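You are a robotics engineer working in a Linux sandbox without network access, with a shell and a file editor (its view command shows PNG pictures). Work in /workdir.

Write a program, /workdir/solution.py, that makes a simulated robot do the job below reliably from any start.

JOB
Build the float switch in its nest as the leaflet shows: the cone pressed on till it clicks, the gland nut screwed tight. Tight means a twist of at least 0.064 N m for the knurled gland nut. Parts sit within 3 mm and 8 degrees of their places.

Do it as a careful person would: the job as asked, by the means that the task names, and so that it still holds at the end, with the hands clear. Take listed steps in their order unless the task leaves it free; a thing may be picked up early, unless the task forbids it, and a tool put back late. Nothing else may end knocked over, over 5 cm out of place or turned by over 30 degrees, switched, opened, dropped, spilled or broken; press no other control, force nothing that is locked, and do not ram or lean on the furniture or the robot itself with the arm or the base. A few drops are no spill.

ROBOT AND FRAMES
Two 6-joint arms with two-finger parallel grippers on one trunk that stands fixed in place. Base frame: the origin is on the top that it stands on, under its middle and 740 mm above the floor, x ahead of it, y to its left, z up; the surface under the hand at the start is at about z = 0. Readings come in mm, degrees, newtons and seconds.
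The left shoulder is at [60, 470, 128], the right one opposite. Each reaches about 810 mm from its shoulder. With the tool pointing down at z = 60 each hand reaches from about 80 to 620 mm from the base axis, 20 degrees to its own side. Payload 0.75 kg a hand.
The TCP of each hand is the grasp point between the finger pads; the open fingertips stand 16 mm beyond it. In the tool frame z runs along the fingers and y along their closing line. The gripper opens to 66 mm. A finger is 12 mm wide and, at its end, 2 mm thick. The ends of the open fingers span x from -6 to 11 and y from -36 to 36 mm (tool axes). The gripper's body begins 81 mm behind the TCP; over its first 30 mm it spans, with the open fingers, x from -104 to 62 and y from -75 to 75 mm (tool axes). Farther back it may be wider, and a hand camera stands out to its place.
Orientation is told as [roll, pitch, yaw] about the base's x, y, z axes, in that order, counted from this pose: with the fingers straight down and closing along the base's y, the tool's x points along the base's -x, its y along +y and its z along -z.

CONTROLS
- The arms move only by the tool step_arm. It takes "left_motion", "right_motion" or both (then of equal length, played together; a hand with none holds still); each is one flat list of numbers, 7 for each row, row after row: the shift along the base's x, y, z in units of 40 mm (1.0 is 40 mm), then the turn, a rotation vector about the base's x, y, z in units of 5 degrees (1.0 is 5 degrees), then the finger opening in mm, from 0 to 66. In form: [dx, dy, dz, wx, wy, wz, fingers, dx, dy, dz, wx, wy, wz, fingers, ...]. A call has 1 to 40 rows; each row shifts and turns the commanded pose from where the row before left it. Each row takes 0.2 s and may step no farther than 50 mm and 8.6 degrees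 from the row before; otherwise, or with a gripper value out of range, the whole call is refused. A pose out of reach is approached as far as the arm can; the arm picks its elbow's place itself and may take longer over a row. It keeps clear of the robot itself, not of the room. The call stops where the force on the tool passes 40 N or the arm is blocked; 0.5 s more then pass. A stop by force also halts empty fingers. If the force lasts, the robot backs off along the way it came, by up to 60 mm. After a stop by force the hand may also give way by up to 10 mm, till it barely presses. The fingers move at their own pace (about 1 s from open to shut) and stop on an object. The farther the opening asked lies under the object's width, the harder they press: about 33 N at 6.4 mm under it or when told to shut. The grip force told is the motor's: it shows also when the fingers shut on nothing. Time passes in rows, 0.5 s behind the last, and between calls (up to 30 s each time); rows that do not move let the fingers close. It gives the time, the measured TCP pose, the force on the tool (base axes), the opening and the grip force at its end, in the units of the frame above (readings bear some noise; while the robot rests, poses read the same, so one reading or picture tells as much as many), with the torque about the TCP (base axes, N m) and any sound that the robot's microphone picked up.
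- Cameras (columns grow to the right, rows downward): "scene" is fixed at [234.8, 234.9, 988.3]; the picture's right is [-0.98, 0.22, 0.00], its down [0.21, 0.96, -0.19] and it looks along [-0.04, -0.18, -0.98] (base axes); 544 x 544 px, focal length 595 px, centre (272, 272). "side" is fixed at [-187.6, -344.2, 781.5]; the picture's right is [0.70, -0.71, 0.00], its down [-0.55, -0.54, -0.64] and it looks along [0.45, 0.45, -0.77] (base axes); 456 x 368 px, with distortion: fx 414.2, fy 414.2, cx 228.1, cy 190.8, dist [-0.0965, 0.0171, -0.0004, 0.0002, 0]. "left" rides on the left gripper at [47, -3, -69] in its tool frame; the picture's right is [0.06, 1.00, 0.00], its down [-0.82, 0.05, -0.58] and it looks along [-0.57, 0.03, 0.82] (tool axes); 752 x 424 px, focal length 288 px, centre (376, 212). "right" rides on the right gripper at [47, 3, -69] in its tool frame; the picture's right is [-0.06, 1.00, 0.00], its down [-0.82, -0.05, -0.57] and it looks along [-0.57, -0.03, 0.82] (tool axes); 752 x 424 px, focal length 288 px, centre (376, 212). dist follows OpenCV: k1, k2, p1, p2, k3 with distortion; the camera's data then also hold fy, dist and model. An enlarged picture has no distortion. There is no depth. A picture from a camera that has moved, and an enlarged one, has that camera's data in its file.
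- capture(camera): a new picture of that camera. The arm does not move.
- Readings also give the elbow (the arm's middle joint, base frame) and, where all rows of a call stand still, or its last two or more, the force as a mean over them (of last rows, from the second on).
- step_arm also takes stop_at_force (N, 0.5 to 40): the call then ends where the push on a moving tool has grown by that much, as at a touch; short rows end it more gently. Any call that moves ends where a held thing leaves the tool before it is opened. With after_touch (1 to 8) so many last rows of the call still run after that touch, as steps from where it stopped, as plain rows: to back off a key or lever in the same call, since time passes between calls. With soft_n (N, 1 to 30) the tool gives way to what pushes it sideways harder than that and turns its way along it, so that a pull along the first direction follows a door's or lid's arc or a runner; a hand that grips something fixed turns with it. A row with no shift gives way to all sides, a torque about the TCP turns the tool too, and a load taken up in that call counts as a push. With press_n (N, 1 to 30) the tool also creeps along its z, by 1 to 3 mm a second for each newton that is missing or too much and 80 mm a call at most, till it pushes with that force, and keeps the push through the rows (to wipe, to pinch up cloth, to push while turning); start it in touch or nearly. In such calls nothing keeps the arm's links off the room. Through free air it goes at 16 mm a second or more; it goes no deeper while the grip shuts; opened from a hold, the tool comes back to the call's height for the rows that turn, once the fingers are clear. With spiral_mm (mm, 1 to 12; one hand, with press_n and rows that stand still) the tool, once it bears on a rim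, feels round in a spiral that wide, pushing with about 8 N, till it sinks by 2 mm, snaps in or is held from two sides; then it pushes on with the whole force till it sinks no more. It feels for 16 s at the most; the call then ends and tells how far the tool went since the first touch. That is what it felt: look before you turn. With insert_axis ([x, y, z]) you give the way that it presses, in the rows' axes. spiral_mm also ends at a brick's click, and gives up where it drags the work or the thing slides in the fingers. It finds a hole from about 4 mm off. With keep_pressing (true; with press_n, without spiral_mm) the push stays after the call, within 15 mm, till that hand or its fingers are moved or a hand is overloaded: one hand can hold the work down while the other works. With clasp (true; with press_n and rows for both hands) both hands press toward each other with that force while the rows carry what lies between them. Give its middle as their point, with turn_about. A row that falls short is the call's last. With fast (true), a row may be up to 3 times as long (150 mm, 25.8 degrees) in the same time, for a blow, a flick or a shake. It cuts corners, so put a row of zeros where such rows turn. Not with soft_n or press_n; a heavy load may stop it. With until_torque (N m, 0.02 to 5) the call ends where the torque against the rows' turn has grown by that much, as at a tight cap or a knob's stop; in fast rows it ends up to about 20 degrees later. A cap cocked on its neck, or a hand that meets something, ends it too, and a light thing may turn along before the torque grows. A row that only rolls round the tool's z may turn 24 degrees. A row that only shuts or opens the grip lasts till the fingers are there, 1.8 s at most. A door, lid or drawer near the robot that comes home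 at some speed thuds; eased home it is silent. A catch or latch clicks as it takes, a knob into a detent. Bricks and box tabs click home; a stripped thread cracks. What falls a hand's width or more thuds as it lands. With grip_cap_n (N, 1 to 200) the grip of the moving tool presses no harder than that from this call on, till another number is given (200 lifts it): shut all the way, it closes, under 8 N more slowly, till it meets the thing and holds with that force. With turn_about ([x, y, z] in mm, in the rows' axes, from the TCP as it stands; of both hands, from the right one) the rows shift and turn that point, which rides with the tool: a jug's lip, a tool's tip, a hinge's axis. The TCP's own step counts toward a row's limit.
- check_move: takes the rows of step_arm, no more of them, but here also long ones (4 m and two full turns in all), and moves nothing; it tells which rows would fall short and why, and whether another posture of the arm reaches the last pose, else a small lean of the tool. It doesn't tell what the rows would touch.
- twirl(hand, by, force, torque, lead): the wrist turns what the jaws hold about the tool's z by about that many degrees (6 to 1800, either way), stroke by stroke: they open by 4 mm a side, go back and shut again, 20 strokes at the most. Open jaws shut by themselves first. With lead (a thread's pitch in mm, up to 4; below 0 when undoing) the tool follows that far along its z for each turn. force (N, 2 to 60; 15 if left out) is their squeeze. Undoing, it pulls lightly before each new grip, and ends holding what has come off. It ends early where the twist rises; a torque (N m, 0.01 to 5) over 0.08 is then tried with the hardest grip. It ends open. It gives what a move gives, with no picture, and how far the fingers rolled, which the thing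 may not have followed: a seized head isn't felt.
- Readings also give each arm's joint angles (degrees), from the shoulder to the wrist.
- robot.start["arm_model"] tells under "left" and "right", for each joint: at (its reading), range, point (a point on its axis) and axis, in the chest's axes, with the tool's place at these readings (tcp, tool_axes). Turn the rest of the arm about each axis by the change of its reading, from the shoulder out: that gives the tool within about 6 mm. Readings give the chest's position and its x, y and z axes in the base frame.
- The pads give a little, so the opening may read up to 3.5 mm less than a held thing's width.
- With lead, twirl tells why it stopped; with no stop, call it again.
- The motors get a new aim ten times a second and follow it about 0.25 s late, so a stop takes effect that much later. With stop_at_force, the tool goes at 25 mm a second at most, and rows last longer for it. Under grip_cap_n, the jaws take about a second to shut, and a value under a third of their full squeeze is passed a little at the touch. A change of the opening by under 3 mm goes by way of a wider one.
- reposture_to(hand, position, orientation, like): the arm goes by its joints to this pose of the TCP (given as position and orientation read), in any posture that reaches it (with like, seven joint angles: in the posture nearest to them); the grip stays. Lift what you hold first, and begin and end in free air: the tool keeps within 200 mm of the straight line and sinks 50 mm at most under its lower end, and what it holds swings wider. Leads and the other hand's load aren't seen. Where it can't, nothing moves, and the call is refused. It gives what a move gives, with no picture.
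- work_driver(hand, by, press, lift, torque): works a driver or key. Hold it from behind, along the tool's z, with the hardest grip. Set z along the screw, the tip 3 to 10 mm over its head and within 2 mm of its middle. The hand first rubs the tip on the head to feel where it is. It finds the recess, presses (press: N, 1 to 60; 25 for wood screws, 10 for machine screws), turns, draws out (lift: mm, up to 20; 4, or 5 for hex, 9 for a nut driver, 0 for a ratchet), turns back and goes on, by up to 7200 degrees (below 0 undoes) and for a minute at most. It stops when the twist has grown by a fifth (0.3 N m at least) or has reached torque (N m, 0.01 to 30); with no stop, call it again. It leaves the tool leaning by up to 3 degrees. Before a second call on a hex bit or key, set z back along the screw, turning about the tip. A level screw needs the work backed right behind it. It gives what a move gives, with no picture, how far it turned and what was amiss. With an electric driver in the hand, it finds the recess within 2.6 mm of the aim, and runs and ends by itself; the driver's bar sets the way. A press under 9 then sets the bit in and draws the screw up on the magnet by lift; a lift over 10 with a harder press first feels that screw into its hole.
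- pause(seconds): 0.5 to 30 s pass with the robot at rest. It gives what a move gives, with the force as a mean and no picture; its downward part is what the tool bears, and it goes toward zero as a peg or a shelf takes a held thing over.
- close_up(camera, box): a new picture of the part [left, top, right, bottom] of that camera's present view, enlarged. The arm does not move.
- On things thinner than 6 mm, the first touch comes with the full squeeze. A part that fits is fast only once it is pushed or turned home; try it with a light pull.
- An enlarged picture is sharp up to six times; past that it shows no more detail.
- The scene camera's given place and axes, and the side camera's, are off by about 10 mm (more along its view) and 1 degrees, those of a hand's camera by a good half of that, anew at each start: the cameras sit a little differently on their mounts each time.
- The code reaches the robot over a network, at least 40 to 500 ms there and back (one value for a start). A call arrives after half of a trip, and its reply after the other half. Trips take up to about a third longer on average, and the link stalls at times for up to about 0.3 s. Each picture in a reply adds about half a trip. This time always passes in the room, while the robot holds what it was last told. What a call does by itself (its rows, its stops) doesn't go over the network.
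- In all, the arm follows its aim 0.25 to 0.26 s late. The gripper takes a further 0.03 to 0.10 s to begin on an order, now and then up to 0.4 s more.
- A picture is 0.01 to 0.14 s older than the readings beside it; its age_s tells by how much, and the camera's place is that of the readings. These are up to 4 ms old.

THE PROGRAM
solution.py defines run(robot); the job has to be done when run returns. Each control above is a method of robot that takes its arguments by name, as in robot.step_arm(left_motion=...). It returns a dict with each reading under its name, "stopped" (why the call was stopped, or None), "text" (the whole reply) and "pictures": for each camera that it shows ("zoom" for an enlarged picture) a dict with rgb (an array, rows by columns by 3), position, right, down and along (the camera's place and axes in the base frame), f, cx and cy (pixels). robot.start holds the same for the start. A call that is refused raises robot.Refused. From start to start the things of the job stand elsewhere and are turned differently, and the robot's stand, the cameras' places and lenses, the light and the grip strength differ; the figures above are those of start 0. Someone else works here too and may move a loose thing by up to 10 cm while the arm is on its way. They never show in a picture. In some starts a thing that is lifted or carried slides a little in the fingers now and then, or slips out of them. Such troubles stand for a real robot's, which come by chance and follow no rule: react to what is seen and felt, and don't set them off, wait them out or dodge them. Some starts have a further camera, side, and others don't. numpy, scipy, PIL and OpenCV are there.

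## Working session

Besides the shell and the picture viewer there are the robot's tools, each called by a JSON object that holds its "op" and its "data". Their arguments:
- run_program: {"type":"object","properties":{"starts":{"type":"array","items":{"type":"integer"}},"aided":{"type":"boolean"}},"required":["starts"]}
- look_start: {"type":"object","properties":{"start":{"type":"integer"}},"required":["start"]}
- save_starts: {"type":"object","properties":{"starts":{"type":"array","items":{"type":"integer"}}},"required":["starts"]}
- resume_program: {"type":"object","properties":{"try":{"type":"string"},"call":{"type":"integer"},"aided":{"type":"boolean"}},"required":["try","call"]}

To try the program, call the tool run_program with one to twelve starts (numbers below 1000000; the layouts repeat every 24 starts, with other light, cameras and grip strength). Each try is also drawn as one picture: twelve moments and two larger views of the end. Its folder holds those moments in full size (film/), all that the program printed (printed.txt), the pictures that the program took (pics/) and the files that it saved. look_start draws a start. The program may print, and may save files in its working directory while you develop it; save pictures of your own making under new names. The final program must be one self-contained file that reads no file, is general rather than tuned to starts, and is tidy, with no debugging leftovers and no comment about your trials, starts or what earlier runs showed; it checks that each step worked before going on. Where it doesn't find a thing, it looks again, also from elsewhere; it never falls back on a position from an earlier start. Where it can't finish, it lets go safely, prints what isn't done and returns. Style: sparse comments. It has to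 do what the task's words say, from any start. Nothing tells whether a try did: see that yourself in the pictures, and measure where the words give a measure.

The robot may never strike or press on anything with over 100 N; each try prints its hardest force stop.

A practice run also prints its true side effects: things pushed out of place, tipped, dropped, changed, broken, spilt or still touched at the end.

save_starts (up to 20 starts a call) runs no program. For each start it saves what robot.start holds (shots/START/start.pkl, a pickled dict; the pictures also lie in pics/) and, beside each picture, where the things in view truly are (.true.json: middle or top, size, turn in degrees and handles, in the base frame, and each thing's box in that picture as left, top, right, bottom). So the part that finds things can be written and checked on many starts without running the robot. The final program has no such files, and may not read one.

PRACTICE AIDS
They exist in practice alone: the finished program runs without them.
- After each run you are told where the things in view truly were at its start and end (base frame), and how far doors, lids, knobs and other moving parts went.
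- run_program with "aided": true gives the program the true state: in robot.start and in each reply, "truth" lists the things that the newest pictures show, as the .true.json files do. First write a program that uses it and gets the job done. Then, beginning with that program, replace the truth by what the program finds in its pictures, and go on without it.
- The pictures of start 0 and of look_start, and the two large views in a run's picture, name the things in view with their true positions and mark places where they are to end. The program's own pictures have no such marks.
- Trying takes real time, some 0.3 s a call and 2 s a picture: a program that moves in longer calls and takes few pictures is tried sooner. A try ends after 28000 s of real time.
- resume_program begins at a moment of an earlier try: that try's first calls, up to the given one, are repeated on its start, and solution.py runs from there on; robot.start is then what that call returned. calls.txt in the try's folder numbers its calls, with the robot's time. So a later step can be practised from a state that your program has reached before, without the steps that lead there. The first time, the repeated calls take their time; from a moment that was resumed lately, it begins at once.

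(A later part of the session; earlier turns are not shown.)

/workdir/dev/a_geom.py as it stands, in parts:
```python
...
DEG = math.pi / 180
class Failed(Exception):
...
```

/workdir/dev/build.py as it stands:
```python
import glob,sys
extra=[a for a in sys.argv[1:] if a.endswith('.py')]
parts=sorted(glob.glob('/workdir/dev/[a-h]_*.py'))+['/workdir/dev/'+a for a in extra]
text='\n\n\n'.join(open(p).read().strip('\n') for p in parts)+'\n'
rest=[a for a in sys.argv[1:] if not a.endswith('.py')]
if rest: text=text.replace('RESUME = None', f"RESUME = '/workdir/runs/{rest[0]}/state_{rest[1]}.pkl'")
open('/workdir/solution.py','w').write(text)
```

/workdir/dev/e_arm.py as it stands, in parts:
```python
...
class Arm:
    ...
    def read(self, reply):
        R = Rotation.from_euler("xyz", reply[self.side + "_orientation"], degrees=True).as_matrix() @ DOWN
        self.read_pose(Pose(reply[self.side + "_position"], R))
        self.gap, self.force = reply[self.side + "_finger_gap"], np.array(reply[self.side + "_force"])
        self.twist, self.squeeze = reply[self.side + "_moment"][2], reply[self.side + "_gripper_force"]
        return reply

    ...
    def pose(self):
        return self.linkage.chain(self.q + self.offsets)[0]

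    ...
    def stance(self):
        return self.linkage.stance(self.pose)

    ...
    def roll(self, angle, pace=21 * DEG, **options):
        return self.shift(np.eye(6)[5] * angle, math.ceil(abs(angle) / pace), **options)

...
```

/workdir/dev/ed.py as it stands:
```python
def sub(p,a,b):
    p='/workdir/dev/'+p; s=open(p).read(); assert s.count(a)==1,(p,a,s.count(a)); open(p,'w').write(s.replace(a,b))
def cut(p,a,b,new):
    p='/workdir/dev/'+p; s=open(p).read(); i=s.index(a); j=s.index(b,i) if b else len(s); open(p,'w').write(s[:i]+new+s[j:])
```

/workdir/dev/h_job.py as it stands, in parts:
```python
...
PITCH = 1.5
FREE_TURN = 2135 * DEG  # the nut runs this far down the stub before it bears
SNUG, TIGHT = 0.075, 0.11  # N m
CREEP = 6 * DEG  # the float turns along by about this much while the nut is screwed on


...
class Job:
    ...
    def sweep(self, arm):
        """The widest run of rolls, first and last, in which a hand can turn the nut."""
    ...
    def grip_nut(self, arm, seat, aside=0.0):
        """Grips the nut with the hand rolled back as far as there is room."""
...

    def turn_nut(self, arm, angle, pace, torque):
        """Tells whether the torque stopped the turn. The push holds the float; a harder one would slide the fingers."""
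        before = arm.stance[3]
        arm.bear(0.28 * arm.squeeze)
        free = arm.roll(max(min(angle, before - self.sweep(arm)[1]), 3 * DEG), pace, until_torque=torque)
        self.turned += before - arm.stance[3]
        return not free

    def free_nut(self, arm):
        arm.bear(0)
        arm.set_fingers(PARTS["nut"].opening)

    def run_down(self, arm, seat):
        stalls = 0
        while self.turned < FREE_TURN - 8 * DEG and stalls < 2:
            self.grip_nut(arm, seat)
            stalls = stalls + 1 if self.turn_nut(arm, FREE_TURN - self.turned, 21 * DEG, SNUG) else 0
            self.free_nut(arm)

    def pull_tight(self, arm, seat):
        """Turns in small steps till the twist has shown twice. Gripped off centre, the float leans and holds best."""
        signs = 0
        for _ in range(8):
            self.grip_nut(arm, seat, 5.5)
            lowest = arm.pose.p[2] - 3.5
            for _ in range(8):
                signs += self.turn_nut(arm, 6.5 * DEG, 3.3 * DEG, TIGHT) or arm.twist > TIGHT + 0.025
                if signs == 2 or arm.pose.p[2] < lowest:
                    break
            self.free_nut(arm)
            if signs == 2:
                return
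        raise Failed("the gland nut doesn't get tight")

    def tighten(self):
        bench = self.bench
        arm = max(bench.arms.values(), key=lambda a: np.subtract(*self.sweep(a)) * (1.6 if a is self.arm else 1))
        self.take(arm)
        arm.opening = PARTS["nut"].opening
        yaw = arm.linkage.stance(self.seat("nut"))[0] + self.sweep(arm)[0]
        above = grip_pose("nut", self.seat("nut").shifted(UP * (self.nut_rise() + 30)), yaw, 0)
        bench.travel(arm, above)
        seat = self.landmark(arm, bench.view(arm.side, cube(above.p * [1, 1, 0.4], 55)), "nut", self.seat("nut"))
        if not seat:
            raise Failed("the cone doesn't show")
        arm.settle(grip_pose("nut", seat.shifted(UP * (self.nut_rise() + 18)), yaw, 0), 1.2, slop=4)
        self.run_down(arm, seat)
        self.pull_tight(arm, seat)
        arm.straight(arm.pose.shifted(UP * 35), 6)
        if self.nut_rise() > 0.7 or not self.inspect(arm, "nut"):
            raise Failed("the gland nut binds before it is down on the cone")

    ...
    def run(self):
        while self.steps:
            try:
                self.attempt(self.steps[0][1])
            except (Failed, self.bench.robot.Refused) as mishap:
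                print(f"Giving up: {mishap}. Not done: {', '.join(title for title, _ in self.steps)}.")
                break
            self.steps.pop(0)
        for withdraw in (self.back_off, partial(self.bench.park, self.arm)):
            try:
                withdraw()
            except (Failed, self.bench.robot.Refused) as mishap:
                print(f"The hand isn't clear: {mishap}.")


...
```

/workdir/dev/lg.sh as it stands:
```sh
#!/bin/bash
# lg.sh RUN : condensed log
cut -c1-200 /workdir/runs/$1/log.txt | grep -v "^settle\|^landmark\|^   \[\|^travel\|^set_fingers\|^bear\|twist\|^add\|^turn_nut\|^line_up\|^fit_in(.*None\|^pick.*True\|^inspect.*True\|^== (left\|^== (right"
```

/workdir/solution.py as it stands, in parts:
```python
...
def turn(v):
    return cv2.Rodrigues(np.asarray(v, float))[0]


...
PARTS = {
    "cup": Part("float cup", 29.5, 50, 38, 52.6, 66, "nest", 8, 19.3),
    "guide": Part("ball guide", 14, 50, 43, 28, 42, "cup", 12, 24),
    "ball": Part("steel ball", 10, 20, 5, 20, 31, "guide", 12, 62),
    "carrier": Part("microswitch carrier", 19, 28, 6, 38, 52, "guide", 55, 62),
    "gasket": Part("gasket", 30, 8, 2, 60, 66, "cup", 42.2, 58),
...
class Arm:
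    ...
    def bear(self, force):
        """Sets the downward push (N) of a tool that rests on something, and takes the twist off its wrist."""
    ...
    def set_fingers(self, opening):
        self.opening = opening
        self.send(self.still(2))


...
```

```bash
cd /workdir; for s in 2 5 19; do echo "== $s"; grep "^roll\|^bear\|>>" runs/033_start$s/log.txt | tail -24 | cut -c1-150; done; bash dev/lg.sh 033_start5 | grep -v "^roll" | cut -c1-220 | sed -n '70,100p'
```

```text
== 2
roll(5.40, 0.37) -> True z 127.3 F [-0.6  3.4 10.6] Mz 0.08 q6 155.7 #252(+1) t356
bear(0) -> True z 127.6 F [-2.7  7.8  0.4] Mz -0.03 q6 156 lag [-0.16  0.9   0.34 -0.16 -1.11 -0.09] #253(+1) t358
roll(-5.41) -> True z 127.8 F [-0.1  3.2 -2.2] Mz -0.01 q6 -154.0 #255(+1) t363
bear(9.30) -> True z 127.7 F [ 0.5 -0.4 13.5] Mz 0.01 q6 -154 lag [ 0.06 -0.83  1.18 -0.46 -0.6  -0.09] #257(+1) t366
roll(5.40, 0.37) -> True z 126.5 F [-0.1  1.8 11.4] Mz 0.08 q6 155.0 #258(+1) t370
bear(0) -> True z 126.6 F [-0.2 -0.5  0.5] Mz 0.03 q6 155 lag [-0.01  0.8   0.28 -0.21 -1.09 -0.37] #259(+1) t371
roll(-5.40) -> True z 126.6 F [-1.7  6.2 -2.4] Mz -0.04 q6 -154.0 #261(+1) t376
bear(9.18) -> True z 126.5 F [ 1.5 -3.  16. ] Mz 0.03 q6 -154 lag [ 0.07 -0.74  1.32 -0.38 -0.81  0.06] #263(+1) t379
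roll(5.41, 0.37) -> True z 125.4 F [-0.1 -0.8 12.8] Mz 0.11 q6 155.5 #264(+1) t382
bear(0) -> True z 125.5 F [-0.3 -0.5  3. ] Mz 0.0 q6 156 lag [-0.1   0.76  0.3  -0.21 -1.11 -0.36] #265(+1) t384
roll(-5.41) -> True z 124.6 F [-0.6  4.  -2.2] Mz -0.01 q6 -154.2 #267(+1) t389
bear(9.32) -> True z 124.6 F [ 2.5 -5.9 18.5] Mz 0.06 q6 -154 lag [ 0.03 -0.8   1.17 -0.4  -0.7   0.03] #269(+1) t392
roll(4.87, 0.37) -> True z 123.5 F [ 0.1  1.3 10.2] Mz 0.06 q6 125.2 #270(+1) t396
bear(0) -> True z 123.8 F [-1.1  7.4 -1.1] Mz -0.01 q6 126 lag [-0.21  0.75  0.25  0.11 -1.01 -0.34] #271(+1) t397
roll(-4.88) -> True z 123.8 F [0.6 0.5 0.3] Mz -0.02 q6 -154.1 #273(+1) t402
bear(9.10) -> True z 122.2 F [ 3.4 -1.7 15.9] Mz 0.07 q6 -154 lag [-0.19 -0.78  1.37 -0.68 -0.61  0.07] #276(+1) t406
roll(0.11, 0.06) -> True z 122.1 F [ 1.2  1.1 14.6] Mz 0.1 q6 -148.1 #277(+1) t407
bear(9.18) -> True z 122.1 F [ 5.7 -5.4 19.9] Mz 0.05 q6 -148 lag [-0.22 -0.84  1.42 -0.79 -0.67 -0.11] #278(+1) t408
roll(0.11, 0.06) -> True z 122.0 F [ 3.2 -3.7 18. ] Mz 0.15 q6 -142.1 #279(+1) t410
bear(9.18) -> True z 121.9 F [ 6.7 -7.5 20.4] Mz 0.06 q6 -142 lag [-0.24 -0.93  1.31 -0.8  -0.55  0.02] #280(+1) t411
roll(0.11, 0.06) -> True z 121.8 F [ 2.9  0.6 16.5] Mz 0.11 q6 -136.4 #281(+1) t412
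bear(9.16) -> True z 121.8 F [ 4.4 -4.3 18.9] Mz 0.06 q6 -136 lag [-0.24 -0.91  1.33 -0.85 -0.59  0.1 ] #282(+1) t413
roll(0.11, 0.06) -> True z 121.6 F [ 4.9 -4.  18.6] Mz 0.18 q6 -130.4 #283(+1) t415
bear(0) -> True z 121.8 F [ 2.3 -0.1  1.7] Mz 0.01 q6 -130 lag [-0.28  0.63  0.34 -0.82 -0.59  0.  ] #284(+1) t416
== 5
roll(5.41, 0.37) -> True z 125.7 F [-1.1  0.2  9.6] Mz 0.05 q6 156.5 #414(+1) t639
bear(0) -> True z 126.0 F [-2.7 -9.7  0.9] Mz -0.02 q6 157 lag [-0.06  0.39  0.87  0.29 -2.24 -0.4 ] #415(+1) t640
roll(-5.42) -> True z 128.7 F [ -2.6 -10.4  -2.6] Mz -0.05 q6 -153.7 #417(+1) t646
bear(5.91) -> True z 124.5 F [ 1.2  9.2 15.2] Mz 0.02 q6 -153 lag [ 0.03 -0.7   2.16  0.25 -2.57 -0.42] #421(+1) t651
roll(4.78, 0.37) -> True z 123.1 F [0.5 1.8 8.6] Mz 0.03 q6 120.3 #422(+1) t654
bear(0) -> True z 123.2 F [0.6 2.6 0.2] Mz 0.01 q6 121 lag [ 0.03  0.5   0.55  0.46 -1.64 -0.43] #423(+1) t656
roll(-4.79) -> True z 126.8 F [-0.9 -4.   0.1] Mz 0.01 q6 -153.7 #425(+1) t660
bear(5.94) -> True z 125.0 F [-1.3  6.2 13.8] Mz 0.01 q6 -154 lag [-0.07 -0.84  2.22  0.01 -2.37 -0.21] #429(+1) t666
roll(0.11, 0.06) -> True z 124.7 F [ 1.3 13.  15.8] Mz 0.09 q6 -147.4 #430(+1) t667
bear(5.96) -> True z 124.6 F [ 0.2 11.6 16.9] Mz 0.05 q6 -147 lag [-0.17 -0.84  2.3  -0.09 -2.53 -0.  ] #431(+1) t668
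roll(0.11, 0.06) -> True z 124.4 F [-0.7 10.1 16.5] Mz 0.1 q6 -141.1 #432(+1) t669
bear(5.85) -> True z 124.3 F [-0.2 10.1 15.5] Mz 0.06 q6 -141 lag [-0.21 -0.87  2.21 -0.22 -2.42 -0.11] #433(+1) t670
roll(0.11, 0.06) -> True z 124.2 F [-0.1 10.1 16. ] Mz 0.1 q6 -134.9 #434(+1) t671
bear(5.85) -> True z 124.2 F [-0.2  9.2 15.1] Mz 0.07 q6 -135 lag [-0.24 -0.91  2.16 -0.24 -2.38 -0.11] #435(+1) t672
roll(0.11, 0.06) -> True z 124.2 F [-0.5  8.4 15.1] Mz 0.11 q6 -128.6 #436(+1) t674
bear(5.91) -> True z 124.1 F [-0.1 10.8 16.4] Mz 0.04 q6 -129 lag [-0.2  -0.9   2.17 -0.39 -2.31 -0.07] #437(+1) t675
roll(0.11, 0.06) -> True z 123.9 F [-0.6  7.8 14.6] Mz 0.12 q6 -122.4 #438(+1) t676
bear(5.91) -> True z 123.8 F [ 0.3 11.4 15.9] Mz 0.03 q6 -122 lag [-0.18 -0.92  2.15 -0.48 -2.29  0.02] #439(+1) t677
   >> 440 ['stopped in row 3 (right hand): the torque grew by the amount asked; the commanded pose is now the measured one']
roll(0.11, 0.06) -> False z 123.8 F [1.  2.8 2.8] Mz -0.06 q6 -117.4 #440(+1) t678
bear(5.88) -> True z 122.5 F [ 0.8 12.3 18.5] Mz 0.01 q6 -118 lag [-0.22 -1.63  0.71 -0.24  0.14  0.26] #441(+1) t680
   >> 442 ['stopped in row 3 (right hand): the torque grew by the amount asked; the commanded pose is now the measured one']
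roll(0.11, 0.06) -> False z 122.5 F [0.7 3.4 3.7] Mz -0.07 q6 -115.6 #442(+1) t681
bear(0) -> True z 122.6 F [-1.7 -4.3  0.8] Mz -0.03 q6 -116 lag [-0.14  0.11 -0.05 -0.18 -0.02  0.55] #443(+1) t682
== 19
bear(9.38) -> True z 125.0 F [ 4.4 -2.9 21.7] Mz -0.01 q6 -154 lag [ 0.24 -1.48  0.77 -0.13 -0.71  0.17] #249(+1) t367
roll(5.41, 0.37) -> True z 123.6 F [ 2.9 -0.8 14.2] Mz 0.08 q6 155.6 #250(+1) t371
bear(0) -> True z 123.7 F [ 2.7 -1.9  3.1] Mz -0.02 q6 155 lag [ 0.09 -0.24 -0.23  0.04 -0.9   0.15] #251(+1) t372
roll(-5.39) -> True z 123.9 F [-0.8  2.3 -0.1] Mz -0.02 q6 -152.8 #253(+1) t378
bear(9.32) -> True z 124.4 F [ 2.4 -1.9 20.3] Mz -0.05 q6 -154 lag [ 0.25 -1.55  0.97 -0.01 -0.99  0.52] #257(+1) t382
roll(4.85, 0.37) -> True z 122.7 F [ 2.4 -2.3 16.3] Mz 0.03 q6 124.1 #258(+1) t388
bear(0) -> True z 122.7 F [0.1 0.7 4.9] Mz -0.01 q6 124 lag [ 0.16 -0.47 -0.2   0.1  -0.89  0.19] #259(+1) t389
roll(-4.84) -> True z 122.3 F [-3.3  5.5 -1.6] Mz -0.02 q6 -153.2 #261(+1) t395
bear(9.21) -> True z 122.3 F [ 3.9 -3.8 11.9] Mz -0.02 q6 -154 lag [ 0.2  -0.63  0.74 -0.1  -0.91  0.16] #267(+1) t402
roll(0.11, 0.06) -> True z 122.1 F [ 2.  -1.8 10.1] Mz 0.07 q6 -147.7 #268(+1) t403
bear(9.27) -> True z 122.2 F [ 3.3 -0.9 11.8] Mz -0.06 q6 -148 lag [ 0.17 -0.73  0.76 -0.27 -0.98  0.12] #269(+1) t404
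roll(0.11, 0.06) -> True z 122.1 F [ 2.1  0.  10.7] Mz 0.06 q6 -142.0 #270(+1) t405
bear(9.24) -> True z 122.1 F [ 5.2 -3.2 12.5] Mz -0.04 q6 -143 lag [ 0.22 -0.72  0.75 -0.43 -0.99  0.52] #271(+1) t406
roll(0.11, 0.06) -> True z 122.1 F [3.4 0.  9.7] Mz 0.1 q6 -136.6 #272(+1) t407
bear(9.27) -> True z 122.0 F [ 4.3 -3.  12.3] Mz -0.05 q6 -137 lag [ 0.17 -0.72  0.73 -0.45 -0.99  0.44] #273(+1) t408
roll(0.11, 0.06) -> True z 122.0 F [ 5.2 -5.1 13.6] Mz 0.1 q6 -130.9 #274(+1) t410
bear(9.30) -> True z 121.9 F [ 4.5 -2.7 12.2] Mz -0.03 q6 -131 lag [ 0.12 -0.75  0.7  -0.4  -0.95  0.09] #275(+1) t411
roll(0.11, 0.06) -> True z 122.0 F [ 2.1 -0.4 10.1] Mz 0.15 q6 -125.3 #276(+1) t412
bear(9.32) -> True z 121.9 F [ 3.5 -2.  12.7] Mz 0.03 q6 -125 lag [ 0.14 -0.78  0.67 -0.5  -0.91 -0.03] #277(+1) t413
roll(0.11, 0.06) -> True z 121.9 F [ 4.1 -3.  12. ] Mz 0.11 q6 -120.1 #278(+1) t415
bear(9.18) -> True z 122.0 F [ 4.5 -1.9 12.9] Mz -0.04 q6 -121 lag [ 0.19 -0.77  0.69 -0.54 -0.9   0.57] #279(+1) t416
   >> 280 ['stopped in row 3 (left hand): the torque grew by the amount asked; the commanded pose is now the measured one']
roll(0.11, 0.06) -> False z 122.0 F [-0.7  0.9  1.3] Mz -0.04 q6 -117.9 #280(+1) t417
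bear(0) -> True z 122.2 F [-0.4  1.5  0.5] Mz -0.07 q6 -118 lag [ 0.    0.53 -0.26 -0.26 -0.36  0.53] #281(+1) t418
pick(nut) -> False gap 23.8 offsets [-0.12 -0.22 -0.52  0.83  1.71 -0.41] #306(+11) t455
choose(nut, [225. 100.   0.]) -> ((left, 3.14, 0.00), -8.91)  #307(+0) t455
choose(nut, [175. 125.   0.]) -> ((left, 3.14, 0.00), -8.91)  #307(+0) t455
choose(nut, [125. 125.   0.]) -> ((left, 3.14, 0.00), -8.91)  #307(+0) t455
choose(nut, [200. 125.   0.]) -> ((left, 3.14, 0.00), -8.91)  #307(+0) t455
choose(nut, [100. 125.   0.]) -> ((left, 3.14, 0.00), -8.91)  #307(+0) t455
choose(nut, [250. 100.   0.]) -> ((left, 3.14, 0.00), -8.91)  #307(+0) t455
choose(nut, [225. 125.   0.]) -> ((left, 3.14, 0.00), -8.91)  #307(+0) t455
choose(nut, [150. 150.   0.]) -> ((left, 3.14, 0.00), -8.91)  #307(+0) t455
choose(nut, [175. 150.   0.]) -> ((left, 3.14, 0.00), -8.91)  #307(+0) t455
choose(nut, [125. 150.   0.]) -> ((left, 3.14, 0.00), -8.91)  #307(+0) t455
choose(nut, [200. 150.   0.]) -> ((left, 3.14, 0.00), -8.91)  #307(+0) t455
choose(nut, [100. 150.   0.]) -> ((left, 3.14, 0.00), -8.91)  #307(+0) t455
choose(nut, [250. 125.   0.]) -> ((left, 3.14, 0.00), -8.91)  #307(+0) t455
choose(nut, [225. 150.   0.]) -> ((left, 3.14, 0.00), -8.91)  #307(+0) t455
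choose(nut, [ 75. 150.   0.]) -> ((left, 3.14, 0.00), -8.91)  #307(+0) t455
choose(nut, [150. 175.   0.]) -> ((left, 3.14, 0.00), -8.91)  #307(+0) t455
choose(nut, [175. 175.   0.]) -> ((left, 3.14, 0.00), -8.91)  #307(+0) t455
choose(nut, [125. 175.   0.]) -> ((left, 3.14, 0.00), -8.91)  #307(+0) t455
choose(nut, [250. 150.   0.]) -> ((left, 3.14, 0.00), -8.91)  #307(+0) t455
choose(nut, [200. 175.   0.]) -> ((left, 3.14, 0.00), -8.91)  #307(+0) t455
choose(nut, [100. 175.   0.]) -> ((left, 3.32, 0.00), -8.91)  #307(+0) t455
choose(nut, [325.   0.   0.]) -> ((right, 0.35, 0.00), 102.92)  #307(+0) t455
choose(nut, [225. 175.   0.]) -> ((left, 3.14, 0.00), -8.91)  #307(+0) t455
choose(nut, [275. 150.   0.]) -> ((left, 3.14, 0.00), -8.91)  #307(+0) t455
choose(nut, [150. 200.   0.]) -> ((left, 3.14, 0.00), -8.91)  #307(+0) t455
choose(nut, [175. 200.   0.]) -> ((left, 3.14, 0.00), -8.91)  #307(+0) t455
choose(nut, [250. 175.   0.]) -> ((left, 3.14, 0.00), -8.91)  #307(+0) t455
choose(nut, [125. 200.   0.]) -> ((left, 4.71, 0.00), -8.91)  #307(+0) t455
choose(nut, [200. 200.   0.]) -> ((left, 3.14, 0.00), -8.91)  #307(+0) t455
choose(nut, [350.   0.   0.]) -> ((right, 0.00, 0.00), 102.92)  #307(+0) t455
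```

```bash
cd /workdir; cat dev/ed.py; python3 - <<'E'
exec(open('/workdir/dev/ed.py').read())
sub('h_job.py','''FREE_TURN = 2135 * DEG  # the nut runs this far down the stub before it bears
SNUG, TIGHT = 0.075, 0.11  # N m
CREEP = 6 * DEG  # the float turns along by about this much while the nut is screwed on
''','''FREE_TURN, FULL_TURN = 2135 * DEG, 2162 * DEG  # down the stub till the nut bears, and till it is hard down
SNUG, TIGHT = 0.075, 0.11  # N m
CREEP = 10 * DEG  # the float turns along in its nest by about this much while the nut is screwed on
''')
cut('h_job.py','    def pull_tight(','    def tighten(','''    def pull_tight(self, arm, seat):
        """Turns in small steps till the twist has shown twice. Gripped off centre, the float leans and holds best."""
        stalls = signs = 0
        for _ in range(8):
            self.grip_nut(arm, seat, 5.5)
            lowest = arm.pose.p[2] - 3.5
            for _ in range(8):
                stalled = self.turn_nut(arm, 6.5 * DEG, 3.3 * DEG, TIGHT)
                stalls, signs = stalls + stalled, signs + (stalled or arm.twist > TIGHT + 0.025)
                tight = stalls > 1 or signs > 1 and self.turned > FULL_TURN + CREEP
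                if tight or arm.pose.p[2] < lowest:
                    break
            self.free_nut(arm)
            if tight:
                return
        raise Failed("the gland nut doesn't get tight")

    def square_up(self, arm, seat):
        """If the float has turned along too far, turns it on by its nut till the carrier in it lies square again."""
        goal = FULL_TURN + CREEP + math.pi * max(math.ceil((self.turned - FULL_TURN - CREEP - 6 * DEG) / math.pi), 0)
        while self.turned < goal - 12 * DEG and goal > FULL_TURN + math.pi:
            self.grip_nut(arm, seat)
            before = arm.stance[3]
            arm.roll(min(goal - self.turned, before - self.sweep(arm)[1]), 12 * DEG)
            self.turned += before - arm.stance[3]
            self.free_nut(arm)

''')
sub('h_job.py','''        self.pull_tight(arm, seat)
        arm.straight''','''        self.pull_tight(arm, seat)
        self.square_up(arm, seat)
        arm.straight''')
E
sed -n '/def pull_tight/,/def back_off/p' dev/h_job.py
```

```text
def sub(p,a,b):
    p='/workdir/dev/'+p; s=open(p).read(); assert s.count(a)==1,(p,a,s.count(a)); open(p,'w').write(s.replace(a,b))
def cut(p,a,b,new):
    p='/workdir/dev/'+p; s=open(p).read(); i=s.index(a); j=s.index(b,i) if b else len(s); open(p,'w').write(s[:i]+new+s[j:])
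    def pull_tight(self, arm, seat):
        """Turns in small steps till the twist has shown twice. Gripped off centre, the float leans and holds best."""
        stalls = signs = 0
        for _ in range(8):
            self.grip_nut(arm, seat, 5.5)
            lowest = arm.pose.p[2] - 3.5
            for _ in range(8):
                stalled = self.turn_nut(arm, 6.5 * DEG, 3.3 * DEG, TIGHT)
                stalls, signs = stalls + stalled, signs + (stalled or arm.twist > TIGHT + 0.025)
                tight = stalls > 1 or signs > 1 and self.turned > FULL_TURN + CREEP
                if tight or arm.pose.p[2] < lowest:
                    break
            self.free_nut(arm)
            if tight:
                return
        raise Failed("the gland nut doesn't get tight")

    def square_up(self, arm, seat):
        """If the float has turned along too far, turns it on by its nut till the carrier in it lies square again."""
        goal = FULL_TURN + CREEP + math.pi * max(math.ceil((self.turned - FULL_TURN - CREEP - 6 * DEG) / math.pi), 0)
        while self.turned < goal - 12 * DEG and goal > FULL_TURN + math.pi:
            self.grip_nut(arm, seat)
            before = arm.stance[3]
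            arm.roll(min(goal - self.turned, before - self.sweep(arm)[1]), 12 * DEG)
            self.turned += before - arm.stance[3]
            self.free_nut(arm)

    def tighten(self):
        bench = self.bench
        arm = max(bench.arms.values(), key=lambda a: np.subtract(*self.sweep(a)) * (1.6 if a is self.arm else 1))
        self.take(arm)
        arm.opening = PARTS["nut"].opening
        yaw = arm.linkage.stance(self.seat("nut"))[0] + self.sweep(arm)[0]
        above = grip_pose("nut", self.seat("nut").shifted(UP * (self.nut_rise() + 30)), yaw, 0)
        bench.travel(arm, above)
        seat = self.landmark(arm, bench.view(arm.side, cube(above.p * [1, 1, 0.4], 55)), "nut", self.seat("nut"))
        if not seat:
            raise Failed("the cone doesn't show")
        arm.settle(grip_pose("nut", seat.shifted(UP * (self.nut_rise() + 18)), yaw, 0), 1.2, slop=4)
        self.run_down(arm, seat)
        self.pull_tight(arm, seat)
        self.square_up(arm, seat)
        arm.straight(arm.pose.shifted(UP * 35), 6)
        if self.nut_rise() > 0.7 or not self.inspect(arm, "nut"):
            raise Failed("the gland nut binds before it is down on the cone")

    # -- the steps

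    def back_off(self):
```

```bash
cd /workdir; python3 - <<'E'
exec(open('/workdir/dev/ed.py').read())
cut('h_job.py','    def square_up(','    def tighten(','')
cut('h_job.py','    def turn_nut(','    def pull_tight(','''    def turn_nut(self, arm, angle, pace, torque, push=0.28):
        """Tells whether the torque stopped the turn. The push, a share of the squeeze, holds the float in its nest."""
        before = arm.stance[3]
        arm.bear(push * arm.squeeze)
        free = arm.roll(max(min(angle, before - self.sweep(arm)[1]), 3 * DEG), pace, until_torque=torque)
        self.turned += before - arm.stance[3]
        return not free

    def free_nut(self, arm):
        arm.bear(0)
        arm.set_fingers(PARTS["nut"].opening)

    def wind(self, arm, seat, goal, torque, push=0.28):
        stalls = 0
        while self.turned < goal - 8 * DEG and stalls < 2:
            self.grip_nut(arm, seat)
            stalls = stalls + 1 if self.turn_nut(arm, goal - self.turned, 21 * DEG, torque, push) else 0
            self.free_nut(arm)

''')
sub('h_job.py','''        self.run_down(arm, seat)
        self.pull_tight(arm, seat)
        self.square_up(arm, seat)
''','''        self.wind(arm, seat, FREE_TURN, SNUG)
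        self.pull_tight(arm, seat)
        # A float that has turned along too far is turned on till the carrier in it lies square again.
        halves = math.ceil((self.turned - FULL_TURN - CREEP - 6 * DEG) / math.pi)
        if halves > 0:
            self.wind(arm, seat, FULL_TURN + CREEP + halves * math.pi, 2 * TIGHT, 0)
''')
sub('h_job.py','''        for withdraw in (self.back_off, partial(self.bench.park, self.arm)):
''','''        for withdraw in [self.back_off] * bool(self.steps) + [partial(self.bench.park, self.arm)]:
''')
E
python3 dev/build.py z_debug.py; python3 -c "import ast;ast.parse(open('/workdir/solution.py').read())"
```

```text
(no output)
```

{"op": "run_program", "data": {"starts": [0,1,3,6,8,9]}}

```text
start 0: the program ran to its end; ended at 733 s after 486 calls; force stops 0; side effects: none; picture: runs/034_start0/film.png
truly, at the start (base frame, mm): float cup middle [230.0, -70.0, 25.0], turned -125.0 degrees; ball guide middle [137.0, 66.0, 25.0], turned 42.0 degrees; steel ball middle [304.0, -17.0, 10.0], turned 100.0 degrees; microswitch carrier middle [237.0, -256.0, 13.0], turned -131.0 degrees; float gasket middle [90.0, 181.0, 4.0], turned -6.0 degrees; float cone middle [-107.0, 162.0, 30.0], turned 99.0 degrees; knurled gland nut middle [98.0, -134.0, 11.0], turned -139.0 degrees; ball rest middle [332.0, -191.0, 6.0], turned 135.0 degrees; leaflet middle [-70.0, -174.0, 133.0], turned 134.0 degrees
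truly, at the end (base frame, mm): float cup middle [128.0, -57.0, 33.0], turned 171.0 degrees; ball guide middle [127.0, -57.0, 36.0], turned 23.0 degrees; steel ball middle [127.0, -58.0, 21.0], turned 63.0 degrees; microswitch carrier middle [128.0, -58.0, 66.0], turned 129.0 degrees; float gasket middle [127.0, -57.0, 46.0], turned -26.0 degrees; float cone middle [128.0, -57.0, 80.0], turned 124.0 degrees; knurled gland nut middle [128.0, -57.0, 111.0], turned -136.0 degrees; ball rest middle [332.0, -191.0, 6.0], turned 135.0 degrees
Mishap: the left hand doesn't get to its place. Trying again.
Mishap: the microswitch carrier isn't where it was. Trying again.
Mishap: the left hand doesn't get to its place. Trying again.
Mishap: the gland nut isn't where it was. Trying again.

start 1: the program ran to its end; ended at 677 s after 378 calls; force stops 0; side effects: none; picture: runs/034_start1/film.png
truly, at the start (base frame, mm): float cup middle [312.0, -120.0, 25.0], turned -115.0 degrees; ball guide middle [218.0, -295.0, 25.0], turned -90.0 degrees; steel ball middle [87.0, -127.0, 10.0], turned -94.0 degrees; microswitch carrier middle [39.0, -233.0, 13.0], turned 100.0 degrees; float gasket middle [124.0, 298.0, 4.0], turned 115.0 degrees; float cone middle [166.0, 113.0, 30.0], turned -84.0 degrees; knurled gland nut middle [100.0, 93.0, 11.0], turned -48.0 degrees; ball rest middle [150.0, -270.0, 6.0], turned 90.0 degrees
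truly, at the end (base frame, mm): float cup middle [100.0, -30.0, 33.0], turned -136.0 degrees; ball guide middle [100.0, -30.0, 36.0], turned -90.0 degrees; steel ball middle [100.0, -31.0, 21.0], turned -166.0 degrees; microswitch carrier middle [101.0, -30.0, 66.0], turned -103.0 degrees; float gasket middle [101.0, -30.0, 46.0], turned 84.0 degrees; float cone middle [100.0, -30.0, 80.0], turned -115.0 degrees; knurled gland nut middle [100.0, -30.0, 111.0], turned -39.0 degrees; ball rest middle [150.0, -270.0, 6.0], turned 90.0 degrees

start 3: the program ran to its end; ended at 643 s after 333 calls; force stops 0; side effects: none; picture: runs/034_start3/film.png
truly, at the start (base frame, mm): float cup middle [302.0, -41.0, 25.0], turned -41.0 degrees; ball guide middle [52.0, 68.0, 25.0], turned -141.0 degrees; steel ball middle [192.0, -138.0, 10.0], turned 13.0 degrees; microswitch carrier middle [77.0, -122.0, 13.0], turned 26.0 degrees; float gasket middle [218.0, 134.0, 4.0], turned 45.0 degrees; float cone middle [411.0, 210.0, 30.0], turned -15.0 degrees; knurled gland nut middle [134.0, -75.0, 11.0], turned 2.0 degrees; ball rest middle [21.0, -191.0, 6.0], turned 45.0 degrees
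truly, at the end (base frame, mm): float cup middle [156.0, 14.0, 33.0], turned -34.0 degrees; ball guide middle [156.0, 14.0, 36.0], turned -135.0 degrees; steel ball middle [156.0, 14.0, 21.0], turned 10.0 degrees; microswitch carrier middle [156.0, 14.0, 66.0], turned -138.0 degrees; float gasket middle [156.0, 14.0, 46.0], turned 23.0 degrees; float cone middle [156.0, 14.0, 80.0], turned -69.0 degrees; knurled gland nut middle [156.0, 14.0, 111.0], turned -12.0 degrees; leaflet middle [-87.0, 202.0, 133.0], turned 48.0 degrees

start 6: the program ran to its end; ended at 652 s after 295 calls; force stops 0; side effects: none; picture: runs/034_start6/film.png
truly, at the start (base frame, mm): float cup middle [258.0, -129.0, 25.0], turned 62.0 degrees; ball guide middle [196.0, -186.0, 25.0], turned 8.0 degrees; steel ball middle [195.0, -28.0, 10.0], turned 12.0 degrees; microswitch carrier middle [6.0, -149.0, 13.0], turned 30.0 degrees; float gasket middle [84.0, 62.0, 4.0], turned 150.0 degrees; float cone middle [387.0, -60.0, 30.0], turned -106.0 degrees; knurled gland nut middle [151.0, 211.0, 11.0], turned 57.0 degrees
truly, at the end (base frame, mm): float cup middle [84.0, -57.0, 33.0], turned -17.0 degrees; ball guide middle [84.0, -57.0, 36.0], turned -2.0 degrees; steel ball middle [84.0, -57.0, 21.0], turned 9.0 degrees; microswitch carrier middle [85.0, -57.0, 66.0], turned -128.0 degrees; float gasket middle [85.0, -57.0, 46.0], turned 58.0 degrees; float cone middle [84.0, -57.0, 80.0], turned -106.0 degrees; knurled gland nut middle [151.0, 211.0, 11.0], turned 57.0 degrees
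Mishap: the left hand's camera doesn't make out the nest. Trying again.
Mishap: the left hand's camera doesn't make out the nest. Trying again.
Mishap: the left hand's camera doesn't make out the nest. Trying again.
Mishap: the left hand's camera doesn't make out the nest. Trying again.
Mishap: the left hand's camera doesn't make out the nest. Trying again.
Giving up: the left hand's camera doesn't make out the nest. Not done: fitting the gland nut, tightening the gland nut.

start 8: the program ran to its end; ended at 784 s after 567 calls; force stops 0; side effects: none; picture: runs/034_start8/film.png
truly, at the start (base frame, mm): float cup middle [156.0, -287.0, 25.0], turned -9.0 degrees; ball guide middle [243.0, -235.0, 25.0], turned -70.0 degrees; steel ball middle [281.0, -134.0, 10.0], turned 22.0 degrees; microswitch carrier middle [198.0, -101.0, 13.0], turned -120.0 degrees; float gasket middle [58.0, -117.0, 4.0], turned 49.0 degrees; float cone middle [-112.0, 163.0, 30.0], turned 129.0 degrees; knurled gland nut middle [76.0, 149.0, 11.0], turned -173.0 degrees; ball rest middle [332.0, -191.0, 6.0], turned 135.0 degrees
truly, at the end (base frame, mm): float cup middle [129.0, -64.0, 42.0], turned 34.0 degrees; ball guide middle [132.0, -68.0, 43.0], turned -3.0 degrees; steel ball middle [126.0, -57.0, 33.0], turned 19.0 degrees; microswitch carrier middle [142.0, -90.0, 60.0], turned 3.0 degrees; float gasket middle [134.0, -74.0, 50.0], turned 101.0 degrees; float cone middle [-112.0, 163.0, 30.0], turned 129.0 degrees; knurled gland nut middle [76.0, 149.0, 11.0], turned -173.0 degrees; leaflet middle [-124.0, -248.0, 133.0], turned 139.0 degrees; ball rest middle [332.0, -191.0, 6.0], turned 135.0 degrees
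Mishap: the gasket doesn't sit in its place. Trying again.
Mishap: the gasket doesn't sit in its place. Trying again.
Mishap: the gasket isn't to be seen. Trying again.
Mishap: the gasket isn't to be seen. Trying again.
Mishap: the gasket isn't to be seen. Trying again.
Giving up: the gasket isn't to be seen. Not done: fitting the gasket, fitting the cone, fitting the gland nut, tightening the gland nut.

start 9: the program ran to its end; ended at 412 s after 288 calls; force stops 0; side effects: none; picture: runs/034_start9/film.png
truly, at the start (base frame, mm): float cup middle [425.0, 256.0, 25.0], turned -106.0 degrees; ball guide middle [321.0, 489.0, 25.0], turned 107.0 degrees; steel ball middle [327.0, 255.0, 10.0], turned -113.0 degrees; microswitch carrier middle [395.0, 376.0, 13.0], turned 23.0 degrees; float gasket middle [107.0, 163.0, 4.0], turned -144.0 degrees; float cone middle [265.0, 72.0, 30.0], turned 59.0 degrees; knurled gland nut middle [26.0, 132.0, 11.0], turned 52.0 degrees; ball rest middle [332.0, 403.0, 6.0], turned -135.0 degrees
truly, at the end (base frame, mm): float cup middle [198.0, 198.0, 33.0], turned -155.0 degrees; ball guide middle [198.0, 198.0, 36.0], turned 12.0 degrees; steel ball middle [198.0, 198.0, 21.0], turned -151.0 degrees; microswitch carrier middle [198.0, 198.0, 66.0], turned 39.0 degrees; float gasket middle [198.0, 198.0, 46.0], turned -139.0 degrees; float cone middle [198.0, 198.0, 80.0], turned 42.0 degrees; knurled gland nut middle [198.0, 198.0, 111.0], turned 66.0 degrees; ball rest middle [332.0, 403.0, 6.0], turned -135.0 degrees
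```

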